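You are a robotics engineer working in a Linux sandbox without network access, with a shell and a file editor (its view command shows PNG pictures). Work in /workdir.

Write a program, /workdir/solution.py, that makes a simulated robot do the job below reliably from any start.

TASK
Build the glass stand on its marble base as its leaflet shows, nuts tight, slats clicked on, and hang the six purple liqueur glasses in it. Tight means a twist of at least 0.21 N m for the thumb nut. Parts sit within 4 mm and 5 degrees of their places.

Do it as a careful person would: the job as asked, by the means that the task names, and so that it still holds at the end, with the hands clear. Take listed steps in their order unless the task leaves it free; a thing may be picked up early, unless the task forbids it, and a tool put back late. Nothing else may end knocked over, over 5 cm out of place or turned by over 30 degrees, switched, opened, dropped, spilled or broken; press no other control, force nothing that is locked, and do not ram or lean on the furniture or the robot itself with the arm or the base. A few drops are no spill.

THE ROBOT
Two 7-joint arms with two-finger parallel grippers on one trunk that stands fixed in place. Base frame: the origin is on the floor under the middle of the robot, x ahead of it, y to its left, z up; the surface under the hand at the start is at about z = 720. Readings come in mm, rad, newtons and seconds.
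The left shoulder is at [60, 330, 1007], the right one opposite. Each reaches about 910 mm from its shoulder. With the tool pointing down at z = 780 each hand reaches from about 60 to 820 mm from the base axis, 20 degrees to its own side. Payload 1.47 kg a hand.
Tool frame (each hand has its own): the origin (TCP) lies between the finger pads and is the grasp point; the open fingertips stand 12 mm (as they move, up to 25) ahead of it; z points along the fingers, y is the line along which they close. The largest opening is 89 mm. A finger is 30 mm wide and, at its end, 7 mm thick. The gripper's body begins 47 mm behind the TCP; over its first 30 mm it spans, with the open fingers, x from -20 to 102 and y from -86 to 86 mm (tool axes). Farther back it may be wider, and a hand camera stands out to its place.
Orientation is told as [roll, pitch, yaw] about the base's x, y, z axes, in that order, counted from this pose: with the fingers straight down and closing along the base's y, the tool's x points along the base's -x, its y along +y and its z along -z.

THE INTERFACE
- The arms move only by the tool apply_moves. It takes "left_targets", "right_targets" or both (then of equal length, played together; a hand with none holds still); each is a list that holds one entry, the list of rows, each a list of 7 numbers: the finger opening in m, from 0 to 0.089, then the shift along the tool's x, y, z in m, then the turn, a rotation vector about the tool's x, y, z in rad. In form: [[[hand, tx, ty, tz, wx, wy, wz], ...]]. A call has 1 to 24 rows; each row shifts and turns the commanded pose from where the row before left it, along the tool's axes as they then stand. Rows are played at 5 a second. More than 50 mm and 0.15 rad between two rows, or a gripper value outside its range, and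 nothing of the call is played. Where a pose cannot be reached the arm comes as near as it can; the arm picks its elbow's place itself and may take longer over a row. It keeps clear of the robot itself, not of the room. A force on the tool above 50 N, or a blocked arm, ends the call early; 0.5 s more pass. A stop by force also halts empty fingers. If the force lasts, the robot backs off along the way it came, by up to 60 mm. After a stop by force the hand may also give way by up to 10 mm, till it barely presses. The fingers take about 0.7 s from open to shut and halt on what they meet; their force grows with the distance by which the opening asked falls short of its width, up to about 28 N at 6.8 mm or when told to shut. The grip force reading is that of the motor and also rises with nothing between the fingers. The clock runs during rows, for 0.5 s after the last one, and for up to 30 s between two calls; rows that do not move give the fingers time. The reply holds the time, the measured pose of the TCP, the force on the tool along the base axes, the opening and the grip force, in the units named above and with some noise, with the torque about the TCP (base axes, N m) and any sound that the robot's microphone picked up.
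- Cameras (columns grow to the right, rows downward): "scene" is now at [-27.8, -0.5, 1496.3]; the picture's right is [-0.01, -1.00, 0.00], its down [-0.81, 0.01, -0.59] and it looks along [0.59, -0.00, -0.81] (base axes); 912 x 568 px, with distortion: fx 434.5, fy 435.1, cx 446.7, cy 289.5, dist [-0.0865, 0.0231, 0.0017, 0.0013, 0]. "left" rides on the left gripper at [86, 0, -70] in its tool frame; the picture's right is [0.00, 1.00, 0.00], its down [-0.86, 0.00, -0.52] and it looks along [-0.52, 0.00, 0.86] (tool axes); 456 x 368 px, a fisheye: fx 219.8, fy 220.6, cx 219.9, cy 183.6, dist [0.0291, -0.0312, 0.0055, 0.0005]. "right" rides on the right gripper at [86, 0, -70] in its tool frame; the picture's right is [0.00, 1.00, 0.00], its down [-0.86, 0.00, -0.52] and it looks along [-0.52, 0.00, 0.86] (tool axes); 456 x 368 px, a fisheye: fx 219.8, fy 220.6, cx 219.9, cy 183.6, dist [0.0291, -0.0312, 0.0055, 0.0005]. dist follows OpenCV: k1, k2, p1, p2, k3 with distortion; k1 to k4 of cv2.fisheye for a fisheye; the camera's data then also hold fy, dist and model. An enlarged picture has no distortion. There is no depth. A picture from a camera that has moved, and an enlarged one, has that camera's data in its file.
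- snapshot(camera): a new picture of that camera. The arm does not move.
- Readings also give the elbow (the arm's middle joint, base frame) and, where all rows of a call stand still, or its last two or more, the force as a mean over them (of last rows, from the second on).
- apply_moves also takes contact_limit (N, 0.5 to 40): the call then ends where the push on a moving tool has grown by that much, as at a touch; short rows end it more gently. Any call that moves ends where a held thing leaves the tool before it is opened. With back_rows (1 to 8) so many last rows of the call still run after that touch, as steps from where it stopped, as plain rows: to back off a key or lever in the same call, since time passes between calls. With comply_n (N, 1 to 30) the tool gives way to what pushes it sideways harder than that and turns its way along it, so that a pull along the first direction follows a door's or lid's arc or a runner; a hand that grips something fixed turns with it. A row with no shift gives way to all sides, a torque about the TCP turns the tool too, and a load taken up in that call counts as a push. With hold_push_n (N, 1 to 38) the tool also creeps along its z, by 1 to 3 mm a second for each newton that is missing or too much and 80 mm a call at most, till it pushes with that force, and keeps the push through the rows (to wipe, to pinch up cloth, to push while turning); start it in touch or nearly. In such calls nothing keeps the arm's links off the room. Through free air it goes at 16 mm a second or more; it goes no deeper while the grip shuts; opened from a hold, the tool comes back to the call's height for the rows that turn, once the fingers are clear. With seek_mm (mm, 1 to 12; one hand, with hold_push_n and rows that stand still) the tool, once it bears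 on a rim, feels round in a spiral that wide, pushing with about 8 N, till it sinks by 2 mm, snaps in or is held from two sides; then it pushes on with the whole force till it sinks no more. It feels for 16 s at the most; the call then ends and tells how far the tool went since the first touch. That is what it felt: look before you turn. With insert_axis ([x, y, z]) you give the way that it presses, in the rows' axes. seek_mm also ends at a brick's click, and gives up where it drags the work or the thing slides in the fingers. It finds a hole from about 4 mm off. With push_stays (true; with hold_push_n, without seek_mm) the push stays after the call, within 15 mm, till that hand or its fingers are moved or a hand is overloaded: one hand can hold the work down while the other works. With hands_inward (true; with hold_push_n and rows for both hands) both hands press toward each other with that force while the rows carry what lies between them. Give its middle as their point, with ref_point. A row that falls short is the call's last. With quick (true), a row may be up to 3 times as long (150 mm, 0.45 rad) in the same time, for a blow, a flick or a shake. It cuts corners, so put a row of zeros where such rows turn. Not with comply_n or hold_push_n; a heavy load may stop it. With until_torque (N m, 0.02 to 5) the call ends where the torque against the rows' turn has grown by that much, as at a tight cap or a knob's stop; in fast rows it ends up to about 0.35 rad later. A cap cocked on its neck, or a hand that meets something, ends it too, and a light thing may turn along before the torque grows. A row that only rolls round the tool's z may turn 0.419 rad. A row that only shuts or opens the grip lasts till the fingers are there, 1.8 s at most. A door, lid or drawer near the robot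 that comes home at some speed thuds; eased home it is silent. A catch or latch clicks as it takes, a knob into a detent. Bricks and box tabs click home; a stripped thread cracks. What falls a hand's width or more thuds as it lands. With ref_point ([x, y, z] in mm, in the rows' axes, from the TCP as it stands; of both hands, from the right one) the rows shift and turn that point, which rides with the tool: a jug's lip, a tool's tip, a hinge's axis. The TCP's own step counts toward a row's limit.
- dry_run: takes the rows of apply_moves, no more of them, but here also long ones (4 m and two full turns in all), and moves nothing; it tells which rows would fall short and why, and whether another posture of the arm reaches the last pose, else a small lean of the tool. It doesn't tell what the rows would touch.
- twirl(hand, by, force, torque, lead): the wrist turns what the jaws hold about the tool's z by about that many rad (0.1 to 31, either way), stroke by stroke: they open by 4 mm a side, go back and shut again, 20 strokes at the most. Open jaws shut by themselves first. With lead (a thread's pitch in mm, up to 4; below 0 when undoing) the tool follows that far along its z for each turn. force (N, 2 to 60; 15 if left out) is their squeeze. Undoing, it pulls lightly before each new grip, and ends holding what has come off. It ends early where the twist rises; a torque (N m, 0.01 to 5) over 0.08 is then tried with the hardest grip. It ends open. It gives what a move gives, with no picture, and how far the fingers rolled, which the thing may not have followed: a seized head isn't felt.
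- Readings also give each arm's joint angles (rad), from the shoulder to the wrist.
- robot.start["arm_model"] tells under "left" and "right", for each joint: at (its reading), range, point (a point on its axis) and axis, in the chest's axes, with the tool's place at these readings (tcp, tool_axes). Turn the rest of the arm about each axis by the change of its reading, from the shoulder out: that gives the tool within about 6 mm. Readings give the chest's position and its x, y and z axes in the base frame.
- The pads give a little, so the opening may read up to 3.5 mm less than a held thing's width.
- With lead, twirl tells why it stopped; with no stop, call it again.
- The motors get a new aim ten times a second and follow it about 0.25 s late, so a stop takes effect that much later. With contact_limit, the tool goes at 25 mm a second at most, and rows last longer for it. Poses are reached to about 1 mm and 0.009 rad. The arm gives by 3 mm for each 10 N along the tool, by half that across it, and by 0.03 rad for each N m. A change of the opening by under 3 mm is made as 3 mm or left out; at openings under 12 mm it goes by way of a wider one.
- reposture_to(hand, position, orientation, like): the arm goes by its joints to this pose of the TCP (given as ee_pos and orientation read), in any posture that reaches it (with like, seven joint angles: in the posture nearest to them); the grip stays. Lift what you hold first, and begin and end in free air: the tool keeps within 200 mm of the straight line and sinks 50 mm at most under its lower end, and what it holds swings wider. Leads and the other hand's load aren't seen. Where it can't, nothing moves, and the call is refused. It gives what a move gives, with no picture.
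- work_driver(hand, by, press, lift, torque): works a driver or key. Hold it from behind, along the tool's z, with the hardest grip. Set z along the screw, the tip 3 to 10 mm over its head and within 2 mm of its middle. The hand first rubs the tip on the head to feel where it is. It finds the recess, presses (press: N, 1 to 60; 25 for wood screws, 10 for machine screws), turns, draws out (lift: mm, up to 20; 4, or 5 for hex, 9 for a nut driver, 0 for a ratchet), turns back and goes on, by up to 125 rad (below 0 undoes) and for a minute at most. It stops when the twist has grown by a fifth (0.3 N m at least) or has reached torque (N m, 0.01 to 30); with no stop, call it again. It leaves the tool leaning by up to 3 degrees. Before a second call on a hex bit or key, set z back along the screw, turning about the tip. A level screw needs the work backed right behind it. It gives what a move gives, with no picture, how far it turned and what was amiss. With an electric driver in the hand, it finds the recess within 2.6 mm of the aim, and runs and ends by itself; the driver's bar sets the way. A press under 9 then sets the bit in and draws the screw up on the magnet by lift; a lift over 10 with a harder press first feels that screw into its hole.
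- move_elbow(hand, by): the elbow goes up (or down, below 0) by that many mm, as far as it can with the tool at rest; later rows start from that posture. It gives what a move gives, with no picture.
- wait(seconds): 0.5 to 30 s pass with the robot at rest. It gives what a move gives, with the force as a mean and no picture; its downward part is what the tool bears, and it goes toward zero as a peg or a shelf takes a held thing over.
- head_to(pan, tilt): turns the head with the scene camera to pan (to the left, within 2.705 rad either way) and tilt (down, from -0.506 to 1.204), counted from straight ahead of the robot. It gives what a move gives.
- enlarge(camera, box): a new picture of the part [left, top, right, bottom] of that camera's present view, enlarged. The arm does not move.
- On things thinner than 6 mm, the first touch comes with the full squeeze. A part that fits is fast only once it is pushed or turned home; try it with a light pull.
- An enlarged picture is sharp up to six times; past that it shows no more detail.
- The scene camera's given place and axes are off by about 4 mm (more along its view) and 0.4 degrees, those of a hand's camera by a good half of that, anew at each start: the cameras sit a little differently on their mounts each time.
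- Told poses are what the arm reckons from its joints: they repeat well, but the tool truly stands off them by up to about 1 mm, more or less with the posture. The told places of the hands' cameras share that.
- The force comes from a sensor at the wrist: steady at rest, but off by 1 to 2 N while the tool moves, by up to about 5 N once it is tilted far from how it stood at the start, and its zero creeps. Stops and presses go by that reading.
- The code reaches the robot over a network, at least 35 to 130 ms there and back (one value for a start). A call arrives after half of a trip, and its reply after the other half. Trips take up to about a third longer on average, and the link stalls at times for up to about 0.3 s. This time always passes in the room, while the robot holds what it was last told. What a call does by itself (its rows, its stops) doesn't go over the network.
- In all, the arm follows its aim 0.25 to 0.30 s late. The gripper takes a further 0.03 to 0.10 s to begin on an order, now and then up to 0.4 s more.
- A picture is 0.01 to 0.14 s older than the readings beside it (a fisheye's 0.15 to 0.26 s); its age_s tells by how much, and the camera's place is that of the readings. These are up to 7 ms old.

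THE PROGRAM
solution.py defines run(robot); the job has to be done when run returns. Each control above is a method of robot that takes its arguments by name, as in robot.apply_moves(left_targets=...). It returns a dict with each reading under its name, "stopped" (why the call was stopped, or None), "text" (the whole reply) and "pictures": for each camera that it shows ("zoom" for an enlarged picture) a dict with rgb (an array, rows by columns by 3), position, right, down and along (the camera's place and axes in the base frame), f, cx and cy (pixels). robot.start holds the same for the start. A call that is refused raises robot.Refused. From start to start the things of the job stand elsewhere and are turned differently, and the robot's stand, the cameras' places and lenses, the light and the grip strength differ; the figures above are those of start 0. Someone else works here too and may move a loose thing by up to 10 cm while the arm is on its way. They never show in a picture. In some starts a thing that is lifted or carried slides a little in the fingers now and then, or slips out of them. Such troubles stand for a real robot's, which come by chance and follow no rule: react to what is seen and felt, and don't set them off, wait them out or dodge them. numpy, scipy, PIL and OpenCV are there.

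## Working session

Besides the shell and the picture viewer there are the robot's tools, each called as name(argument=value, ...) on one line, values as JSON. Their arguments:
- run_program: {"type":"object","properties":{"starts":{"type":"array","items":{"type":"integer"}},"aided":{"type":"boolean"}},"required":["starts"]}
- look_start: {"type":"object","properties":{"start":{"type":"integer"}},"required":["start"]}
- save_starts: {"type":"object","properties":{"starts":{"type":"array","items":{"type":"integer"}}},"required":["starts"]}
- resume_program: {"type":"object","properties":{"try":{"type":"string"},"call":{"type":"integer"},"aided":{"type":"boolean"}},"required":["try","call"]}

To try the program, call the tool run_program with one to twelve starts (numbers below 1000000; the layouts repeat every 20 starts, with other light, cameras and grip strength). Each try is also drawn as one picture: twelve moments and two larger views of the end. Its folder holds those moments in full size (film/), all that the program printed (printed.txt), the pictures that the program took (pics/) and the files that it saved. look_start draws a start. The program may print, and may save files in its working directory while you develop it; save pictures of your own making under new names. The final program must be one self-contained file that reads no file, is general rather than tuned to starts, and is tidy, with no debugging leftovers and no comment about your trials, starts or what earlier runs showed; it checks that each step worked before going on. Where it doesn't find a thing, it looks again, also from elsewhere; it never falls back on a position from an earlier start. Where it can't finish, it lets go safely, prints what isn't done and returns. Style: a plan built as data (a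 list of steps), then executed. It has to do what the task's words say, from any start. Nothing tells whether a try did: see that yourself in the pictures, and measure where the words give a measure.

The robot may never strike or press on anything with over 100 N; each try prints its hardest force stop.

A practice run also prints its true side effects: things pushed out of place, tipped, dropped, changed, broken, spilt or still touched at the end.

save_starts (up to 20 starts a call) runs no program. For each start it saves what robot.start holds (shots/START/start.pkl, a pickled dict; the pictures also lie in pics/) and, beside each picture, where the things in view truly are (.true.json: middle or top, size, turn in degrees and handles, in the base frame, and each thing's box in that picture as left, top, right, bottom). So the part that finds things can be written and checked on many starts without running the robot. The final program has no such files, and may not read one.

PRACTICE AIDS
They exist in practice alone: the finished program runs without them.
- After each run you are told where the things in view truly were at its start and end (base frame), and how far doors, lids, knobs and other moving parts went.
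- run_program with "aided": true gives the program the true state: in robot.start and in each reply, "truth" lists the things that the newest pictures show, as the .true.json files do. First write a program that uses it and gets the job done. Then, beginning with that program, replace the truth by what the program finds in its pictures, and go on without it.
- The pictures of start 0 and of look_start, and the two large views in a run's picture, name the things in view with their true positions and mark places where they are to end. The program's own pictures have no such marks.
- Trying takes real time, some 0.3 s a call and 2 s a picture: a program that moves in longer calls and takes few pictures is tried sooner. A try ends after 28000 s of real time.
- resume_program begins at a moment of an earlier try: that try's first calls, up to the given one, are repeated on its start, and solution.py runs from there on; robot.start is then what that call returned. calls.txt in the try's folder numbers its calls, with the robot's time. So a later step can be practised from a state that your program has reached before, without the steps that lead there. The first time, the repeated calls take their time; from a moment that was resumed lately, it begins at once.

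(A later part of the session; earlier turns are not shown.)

```bash
cd /workdir; grep -v "^   update" runs/019_start29/log.txt | cut -c1-235 | sed -n 1,140p
```

```text
STEP 0 find the kit  call 0 t 0 real 0
   locate True None -> (475.4 14.3 720.0 | 0.000 0.000 0.006) q0.92 d[1]
   locate True (475.4 14.3 720.0 | 0.000 0.000 0.006) -> (482.1 14.9 720.0 | 0.000 0.000 0.003) q0.96 d[2]
STEP 1 check the hand cameras  call 8 t 12 real 23
   locate True (482.1 14.9 720.0 | 0.000 0.000 0.003) -> (483.1 14.6 720.0 | 0.000 0.000 0.004) q0.97 d[6]
   locate True (477.6 15.0 720.0 | 0.000 0.000 0.003) -> (478.2 15.0 720.0 | 0.000 0.000 0.006) q0.99 d[7]
   cal (477.8 14.2 720.0 | 0.000 0.000 0.007) q0.84 d[8, 9, 10, 11] [(array([ 1.31, -2.1 , -6.66]), array([-0.11, -4.7 , -3.35])), (array([-0.57, -2.19,  1.38]), array([-3.84, -0.61, -0.24]))]
STEP 2 bring the base within reach  call 38 t 60 real 59
STEP 3 stand the far post in its socket  call 38 t 60 real 59
   grasp left post (644.0 220.2 720.0 | 0.000 0.000 0.001) tool (644.0 220.2 829.8 | 0.000 0.000 1.572) room 27.0 play 9 wrist 1.76
   hold  (0.6 -0.5 109.6 | 0.007 0.002 1.575) -> (0.4 -0.5 109.4 | 0.011 0.007 1.574) q0.93 d13
   grasped True w 24.0
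   hold  (0.4 -0.5 109.4 | 0.011 0.007 1.574) -> (0.6 -0.1 109.4 | 0.010 0.010 1.575) q0.98 d14
   locate True (477.8 14.2 720.0 | 0.000 0.000 0.007) -> (476.2 15.5 720.0 | 0.000 0.000 0.004) q0.95 d[15]
   hold  (0.6 -0.1 109.4 | 0.010 0.010 1.575) -> (0.8 0.0 110.0 | 0.009 0.012 1.575) q0.96 d16
   aim  (476.2 15.5 720.0 | 0.000 0.000 0.004) -> (475.8 15.7 720.0 | 0.000 0.000 0.005) q0.78 d[17]
      #73 apply_moves {'contact_limit': 4} [593.7, 15.5, 849.8] F [0.2, -0.1, 0.3] w 24.0 | stopped in row 9 (left hand): the force on the tool changed by as much as was asked; the commanded pose now li | 
      #74 apply_moves {'hold_push_n': 12} [594.7, 15.1, 849.6] F [-0.4, 1.8, 11.3] w 24.0 |  | 
   seated  (594.7 15.1 849.6 | 0.007 -0.014 0.007) home (593.2 15.2 850.0 | 0.009 -0.012 0.009)
   measure (593.8 16.3 740.0 | 0.000 0.000 0.005) -> (594.5 16.6 739.9 | 0.001 0.004 0.012) q0.67 d[18]
STEP 4 stand the near post in its socket  call 78 t 115 real 116
   grasp left post (445.1 287.7 720.0 | 0.000 0.000 -0.102) tool (445.1 287.7 829.8 | 0.000 0.000 1.469) room 23.8 play 9 wrist 1.58
   hold  (0.1 -0.8 109.7 | 0.005 -0.002 1.564) -> (0.7 -0.5 110.1 | 0.011 0.017 1.571) q0.88 d20
   grasped True w 24.0
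   hold  (0.7 -0.5 110.1 | 0.011 0.017 1.571) -> (0.9 -0.5 110.1 | 0.012 0.017 1.571) q0.96 d21
   locate True (475.8 15.7 720.0 | 0.000 0.000 0.005) -> (476.9 14.4 720.0 | 0.000 0.000 0.003) q0.93 d[22]
   hold  (0.9 -0.5 110.1 | 0.012 0.017 1.571) -> (1.2 -0.4 110.2 | 0.011 0.017 1.571) q0.94 d23
   aim  (476.9 14.4 720.0 | 0.000 0.000 0.003) -> (476.8 14.8 720.0 | 0.000 0.000 0.002) q0.95 d[24]
      #109 apply_moves {'contact_limit': 4} [357.9, 13.8, 868.5] F [0.0, 0.0, -0.7] w 24.0 | stopped in row 4 (left hand): the force on the tool changed by as much as was asked; the commanded pose now li | 
      #110 apply_moves {'hold_push_n': 12, 'seek_mm': 3} [359.7, 14.0, 847.8] F [-2.9, 0.5, 8.4] w 24.0 |  | the left tool went since the first touch: [1.2, 0.6, -1.6]
      #111 apply_moves {'hold_push_n': 12} [359.9, 13.4, 847.9] F [-3.6, 1.7, 10.8] w 24.0 |  | 
   seated  (359.9 13.4 847.9 | 0.012 -0.017 0.005) home (358.0 13.7 850.2 | 0.011 -0.017 0.002)
   measure (358.8 14.6 740.0 | 0.000 0.000 0.002) -> (358.6 14.9 740.1 | -0.001 0.005 -0.000) q0.79 d[25]
STEP 5 lay the beam on the studs  call 115 t 183 real 193
   grasp right beam (473.1 -88.1 720.0 | 0.000 0.000 0.000) tool (473.1 -88.1 748.8 | 0.000 0.000 0.000) room 3.4 play 9 wrist 0.53
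   hold  (-0.0 -0.3 28.6 | -0.002 0.004 0.002) -> (0.2 -0.0 28.1 | -0.007 -0.004 0.002) q0.93 d27
   grasped True w 24.0
   hold  (0.2 -0.0 28.1 | -0.007 -0.004 0.002) -> (0.2 0.1 27.9 | -0.008 -0.004 0.001) q0.94 d28
   locate True (476.8 14.8 720.0 | 0.000 0.000 0.002) -> (477.8 13.9 720.0 | 0.000 0.000 0.007) q0.99 d[29]
      #137 apply_moves {} [558.0, 54.4, 924.7] F [-0.2, -0.2, -0.7] w 24.0 |  | right hand out of reach, approached as far as the arm can: row 6 (row 6: joint 1 at its end (1 is at the shoulder); short by 12.0 mm and 0.0 rad)
   hold  (0.2 0.1 27.9 | -0.008 -0.004 0.001) -> (0.1 -0.0 28.0 | -0.009 -0.004 0.001) q0.92 d30
   aim  (477.8 13.9 720.0 | 0.000 0.000 0.007) -> (477.3 14.5 720.0 | 0.000 0.000 0.008) q0.74 d[31, 32]
      #154 apply_moves {'contact_limit': 4} [477.7, 14.7, 880.6] F [0.3, -0.2, 0.5] w 24.0 | stopped in row 13 (right hand): the force on the tool changed by as much as was asked; the commanded pose now  | 
      #155 apply_moves {'hold_push_n': 10} [478.0, 14.7, 880.5] F [-1.3, -1.0, 9.4] w 24.0 |  | 
   seated  (478.0 14.7 880.5 | -0.004 -0.003 0.014) home (477.5 14.7 880.0 | -0.009 0.004 0.010)
   measure (477.3 14.5 852.0 | 0.000 0.000 0.008) -> (477.7 14.5 852.3 | 0.003 -0.006 0.012) q0.85 d[33]
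STEP 6 set the far nut on its stud  call 159 t 242 real 258
   grasp right nut (300.1 -85.3 720.0 | 0.000 0.000 0.185) tool (300.1 -85.3 750.6 | 0.000 0.000 0.185) room 24.5 play 9 wrist 0.61
   hold  (-0.5 0.3 30.7 | 0.000 0.000 0.004) -> (0.0 0.0 30.2 | 0.000 -0.004 0.003) q1.00 d35
   grasped True w 28.1
   hold  (0.0 0.0 30.2 | 0.000 -0.004 0.003) -> (0.1 -0.1 30.4 | -0.000 -0.004 0.003) q0.95 d36
   locate True (477.3 14.5 720.0 | 0.000 0.000 0.008) -> (477.1 14.4 720.0 | 0.000 0.000 0.011) q0.84 d[37]
   hold  (0.1 -0.1 30.4 | -0.000 -0.004 0.003) -> (0.1 0.0 30.4 | 0.000 -0.005 0.003) q1.00 d38
   aim  (477.1 14.4 720.0 | 0.000 0.000 0.011) -> (477.7 14.2 720.0 | 0.000 0.000 0.011) q0.65 d[39]
      #192 apply_moves {'contact_limit': 4} [595.6, 15.7, 908.1] F [-0.2, -0.5, 0.2] w 28.1 | stopped in row 5 (right hand): the force on the tool changed by as much as was asked; the commanded pose now l | 
      #193 apply_moves {'hold_push_n': 4} [595.5, 15.8, 908.0] F [-0.5, -1.0, 3.1] w 28.1 |  | 
   seated  (595.5 15.8 908.0 | -0.000 0.002 0.016) home (595.9 15.5 900.4 | 0.000 0.005 0.014)
STEP 7 tighten the far nut  call 195 t 285 real 303
      #199 twirl {'by': 12.0, 'lead': 1.25, 'torque': 0.3} [595.7, 14.8, 902.9] F [0.0, -0.3, 0.0] w 42.3 |  | fingers rolled: 11.484 strokes: 9
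      #204 twirl {'by': 12.0, 'lead': 1.25, 'torque': 0.3} [596.0, 13.5, 902.3] F [-0.4, -0.2, -0.2] w 42.8 |  | fingers rolled: 12.008 strokes: 5
      #206 twirl {'by': 12.0, 'lead': 1.25, 'torque': 0.3} [594.5, 15.2, 902.7] F [-0.1, -0.2, -0.1] w 44.0 |  | fingers rolled: 12.008 strokes: 5
      #208 twirl {'by': 12.0, 'lead': 1.25, 'torque': 0.3} [596.1, 15.2, 904.9] F [-0.2, -0.2, 0.1] w 43.5 | the twist at the wrist rose to the torque asked for | fingers rolled: 2.461 strokes: 6 stopped: the twist at the wrist rose to
      #210 twirl {'by': 12.0, 'lead': 1.25, 'torque': 0.3} [595.5, 15.1, 903.6] F [-0.2, -0.3, 0.1] w 42.8 | the twist at the wrist rose to the torque asked for | fingers rolled: 0.017 strokes: 2 stopped: the twist at the wrist rose to
   measure (595.7 15.5 870.0 | 0.000 0.000 0.011) -> (596.2 14.9 870.2 | -0.001 0.006 -0.197) q0.98 d[40]
STEP 8 set the near nut on its stud  call 213 t 513 real 593
   grasp left nut (364.7 310.6 720.0 | 0.000 0.000 -0.003) tool (364.7 310.6 750.6 | 0.000 0.000 0.520) room 25.5 play 9 wrist 0.58
   hold  (-0.3 -0.0 30.9 | 0.000 0.002 0.520) -> (0.2 0.4 30.5 | -0.002 -0.000 0.520) q0.99 d42
   grasped True w 28.1
   hold  (0.2 0.4 30.5 | -0.002 -0.000 0.520) -> (0.5 0.5 30.8 | -0.002 -0.000 0.520) q1.00 d43
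   locate True (477.7 14.2 720.0 | 0.000 0.000 0.011) -> (476.5 13.9 720.0 | 0.000 0.000 -0.003) q0.61 d[44]
   hold  (0.5 0.5 30.8 | -0.002 -0.000 0.520) -> (0.4 0.7 30.1 | -0.003 -0.001 0.520) q1.00 d45
   aim its place is not to be made out (476.5 13.9 720.0 | 0.000 0.000 -0.003) -> (476.5 13.9 720.0 | 0.000 0.000 -0.003) q0.15 d[46]
Trying to set the near nut on its stud: its place is not to be made out.
   locate True (476.5 13.9 720.0 | 0.000 0.000 -0.003) -> (481.6 13.7 720.0 | 0.000 0.000 0.016) q0.81 d[47]
   locate True (481.6 13.7 720.0 | 0.000 0.000 0.016) -> (476.8 14.9 720.0 | 0.000 0.000 0.004) q0.74 d[48]
   hold  (0.4 0.7 30.1 | -0.003 -0.001 0.520) -> (0.1 0.6 29.9 | -0.003 -0.001 0.520) q0.99 d52
   locate True (476.8 14.9 720.0 | 0.000 0.000 0.004) -> (477.2 13.6 720.0 | 0.000 0.000 -0.004) q0.62 d[53]
   hold  (0.1 0.6 29.9 | -0.003 -0.001 0.520) -> (0.6 0.7 30.1 | -0.005 -0.001 0.520) q1.00 d54
   aim its place is not to be made out (477.2 13.6 720.0 | 0.000 0.000 -0.004) -> (477.2 13.6 720.0 | 0.000 0.000 -0.004) q0.32 d[55]
Trying to set the near nut on its stud: its place is not to be made out.
   locate True (477.2 13.6 720.0 | 0.000 0.000 -0.004) -> (477.7 15.0 720.0 | 0.000 0.000 0.004) q0.81 d[56]
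   locate True (477.7 15.0 720.0 | 0.000 0.000 0.004) -> (477.1 14.7 720.0 | 0.000 0.000 0.001) q0.72 d[57]
   hold  (0.6 0.7 30.1 | -0.005 -0.001 0.520) -> (0.5 0.6 30.0 | -0.006 -0.000 0.520) q1.00 d62
      #265 apply_moves {'contact_limit': 2.5} [300.6, -90.0, 750.2] F [-0.2, 0.1, 0.0] w 28.1 | stopped in row 8 (left hand): the force on the tool changed by as much as was asked; the commanded pose now li | 
   put down  (300.6 -89.4 780.5 | -0.005 -0.000 0.002)
   grasp right nut (300.9 -90.8 720.0 | 0.000 0.000 0.160) tool (300.9 -90.8 750.6 | 0.000 0.000 0.160) room 24.0 play 9 wrist 0.62
   hold  (-0.2 -0.5 30.6 | 0.001 -0.000 0.001) -> (-0.0 -0.2 30.5 | -0.000 -0.002 0.001) q1.00 d64
   grasped True w 28.1
   hold  (-0.0 -0.2 30.5 | -0.000 -0.002 0.001) -> (-0.2 -0.3 30.3 | -0.000 -0.003 0.001) q0.99 d65
   locate True (477.1 14.7 720.0 | 0.000 0.000 0.001) -> (477.4 13.0 720.0 | 0.000 0.000 0.000) q0.60 d[66]
   hold  (-0.2 -0.3 30.3 | -0.000 -0.003 0.001) -> (-0.1 -0.3 30.5 | -0.001 -0.004 0.001) q0.99 d67
   aim its place is not to be made out (477.4 13.0 720.0 | 0.000 0.000 0.000) -> (477.4 13.0 720.0 | 0.000 0.000 0.000) q0.32 d[68]
Trying to set the near nut on its stud: its place is not to be made out.
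   locate True (477.4 13.0 720.0 | 0.000 0.000 0.000) -> (476.1 14.4 720.0 | 0.000 0.000 0.002) q0.79 d[69]
   locate True (476.1 14.4 720.0 | 0.000 0.000 0.002) -> (477.3 13.7 720.0 | 0.000 0.000 0.005) q0.67 d[70]
   hold  (-0.1 -0.3 30.5 | -0.001 -0.004 0.001) -> (-0.1 -0.2 30.5 | -0.001 -0.005 0.001) q0.96 d74
   locate True (477.3 13.7 720.0 | 0.000 0.000 0.005) -> (477.4 13.0 720.0 | 0.000 0.000 -0.002) q0.60 d[75]
   hold  (-0.1 -0.2 30.5 | -0.001 -0.005 0.001) -> (-0.0 0.1 30.5 | -0.001 -0.006 0.001) q1.00 d76
   aim its place is not to be made out (477.4 13.0 720.0 | 0.000 0.000 -0.002) -> (477.4 13.0 720.0 | 0.000 0.000 -0.002) q0.29 d[77]
Trying to set the near nut on its stud: its place is not to be made out.
   locate True (477.4 13.0 720.0 | 0.000 0.000 -0.002) -> (477.1 13.7 720.0 | 0.000 0.000 0.004) q0.80 d[78]
   locate True (477.1 13.7 720.0 | 0.000 0.000 0.004) -> (477.6 12.9 720.0 | 0.000 0.000 0.005) q0.67 d[79]
   hold  (-0.0 0.1 30.5 | -0.001 -0.006 0.001) -> (-0.1 -0.1 30.0 | -0.002 -0.007 0.001) q1.00 d84
      #318 apply_moves {'contact_limit': 2.5} [309.8, -99.5, 751.0] F [-0.6, -0.6, 1.0] w 28.1 | stopped in row 8 (right hand): the force on the tool changed by as much as was asked; the commanded pose now l | 
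   put down  (309.4 -99.6 781.1 | -0.002 0.007 0.002)
   grasp right nut (309.9 -99.0 720.0 | 0.000 0.000 -0.150) tool (309.9 -99.0 750.6 | 0.000 0.000 0.374) room 20.4 play 9 wrist 0.37
   grasped False w 37.6
   SET ASIDE nut (297.9 -17.4 720.0 | 0.000 0.000 -0.019)
   grasp right nut (297.5 -17.4 720.0 | 0.000 0.000 0.144) tool (290.3 -18.5 753.9 | 0.043 -0.297 0.144) room 22.0 play 9 wrist 0.79
   hold  (2.5 0.2 34.6 | 0.000 0.299 0.002) -> (2.5 -0.0 34.6 | -0.001 0.298 0.002) q0.99 d89
   grasped True w 28.1
   hold  (2.5 -0.0 34.6 | -0.001 0.298 0.002) -> (2.5 0.0 34.7 | -0.001 0.297 0.002) q0.95 d91
      #357 apply_moves {'contact_limit': 2.5} [292.8, 190.3, 754.3] F [-0.4, -0.4, 0.3] w 28.1 | stopped in row 7 (right hand): the force on the tool changed by as much as was asked; the commanded pose now l | 
   put down  (283.8 191.1 781.7 | 0.005 -0.299 0.006)
   SET ASIDE glass (345.7 135.8 720.0 | 0.000 0.000 -0.000)
   grasp left glass (344.7 137.4 720.0 | 0.000 0.000 -0.000) tool (344.7 137.4 845.2 | 0.000 0.000 0.262) room 24.8 play 9 wrist 0.86
   hold  (0.6 -0.3 125.5 | -0.000 0.002 0.262) -> (-0.0 -0.1 125.4 | 0.005 -0.001 0.262) q0.80 d94
   grasped True w 35.5
   hold  (-0.0 -0.1 125.4 | 0.005 -0.001 0.262) -> (0.1 -0.1 125.3 | 0.006 0.001 0.262) q0.73 d96
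      #388 apply_moves {'contact_limit': 2.5} [440.7, 299.5, 845.6] F [-0.2, 0.1, 0.2] w 35.5 | stopped in row 8 (left hand): the force on the tool changed by as much as was asked; the commanded pose now li | 
   put down  (440.2 299.5 875.9 | -0.001 0.006 0.786)
   grasp left nut (300.1 190.8 720.0 | 0.000 0.000 -0.007) tool (300.1 190.8 750.6 | 0.000 0.000 0.517) room 3.6 play 9 wrist 1.04
   hold  (-0.2 0.1 30.9 | -0.002 0.009 0.516) -> (-0.0 0.7 30.4 | -0.003 0.007 0.516) q0.98 d98
   grasped True w 28.1
   hold  (-0.0 0.7 30.4 | -0.003 0.007 0.516) -> (0.1 0.6 30.4 | -0.003 0.007 0.516) q0.96 d99
   locate True (477.6 12.9 720.0 | 0.000 0.000 0.005) -> (476.9 13.4 720.0 | 0.000 0.000 -0.003) q0.70 d[100]
   hold  (0.1 0.6 30.4 | -0.003 0.007 0.516) -> (0.1 0.5 30.1 | -0.004 0.006 0.516) q0.99 d101
   aim  (476.9 13.4 720.0 | 0.000 0.000 -0.003) -> (477.7 11.3 720.0 | 0.000 0.000 -0.003) q0.43 d[102]
      #425 apply_moves {'contact_limit': 4} [360.0, 10.9, 913.7] F [-0.2, 0.2, 0.4] w 28.1 | stopped in row 4 (left hand): the force on the tool changed by as much as was asked; the commanded pose now li | 
      #426 apply_moves {'hold_push_n': 4, 'seek_mm': 3} [356.5, 9.4, 908.3] F [0.7, 0.4, 0.6] w 28.1 | stopped in row 8 (left hand): it sank and bears again, or is held from two sides; the commanded pose is now th | the left tool went 
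      #427 apply_moves {'hold_push_n': 4} [356.5, 9.2, 908.2] F [0.0, 1.1, 4.6] w 28.1 |  | 
   seated  (356.5 9.2 908.2 | 0.011 -0.009 -0.007) home (359.7 11.3 900.1 | -0.004 -0.006 -0.011)
STEP 9 tighten the near nut  call 429 t 838 real 975
      #432 twirl {'by': 12.0, 'lead': 1.25, 'torque': 0.3} [359.0, 15.1, 906.2] F [0.0, 0.6, 0.4] w 63.6 |  | fingers rolled: 12.008 strokes: 5
      #434 twirl {'by': 12.0, 'lead': 1.25, 'torque': 0.3} [359.4, 14.4, 904.9] F [-0.1, 0.5, 0.5] w 63.9 |  | fingers rolled: 12.008 strokes: 6
      #438 twirl {'by': 12.0, 'lead': 1.25, 'torque': 0.3} [357.4, 13.5, 903.3] F [-2.8, 0.3, 0.7] w 66.0 |  | fingers rolled: 12.008 strokes: 6
      #442 twirl {'by': 12.0, 'lead': 1.25, 'torque': 0.3} [360.2, 11.2, 910.4] F [0.0, 0.2, 1.3] w 0.0 | the jaws are shut, and hold nothing | fingers rolled: 0.0 strokes: 0 stopped: the jaws are shut, and hold nothing
      #447 twirl {'by': 12.0, 'lead': 1.25, 'torque': 0.3} [356.5, 15.8, 910.8] F [0.7, 0.0, 3.2] w 0.0 | the jaws are shut, and hold nothing | fingers rolled: 0.0 strokes: 0 stopped: the jaws are shut, and hold nothing
      #452 twirl {'by': 12.0, 'lead': 1.25, 'torque': 0.3} [355.2, 17.0, 910.9] F [0.5, 0.2, 1.4] w 0.0 | the jaws are shut, and hold nothing | fingers rolled: 0.0 strokes: 0 stopped: the jaws are shut, and hold nothing
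      #456 apply_moves {} [359.9, 10.0, 910.0] F [-0.5, 0.6, 2.1] w 0.0 | stopped in row 2 (left hand): the force on the tool passed its limit at 52 N (the readings are from after the  | stops so far: 1, the hardest at 52 N
```

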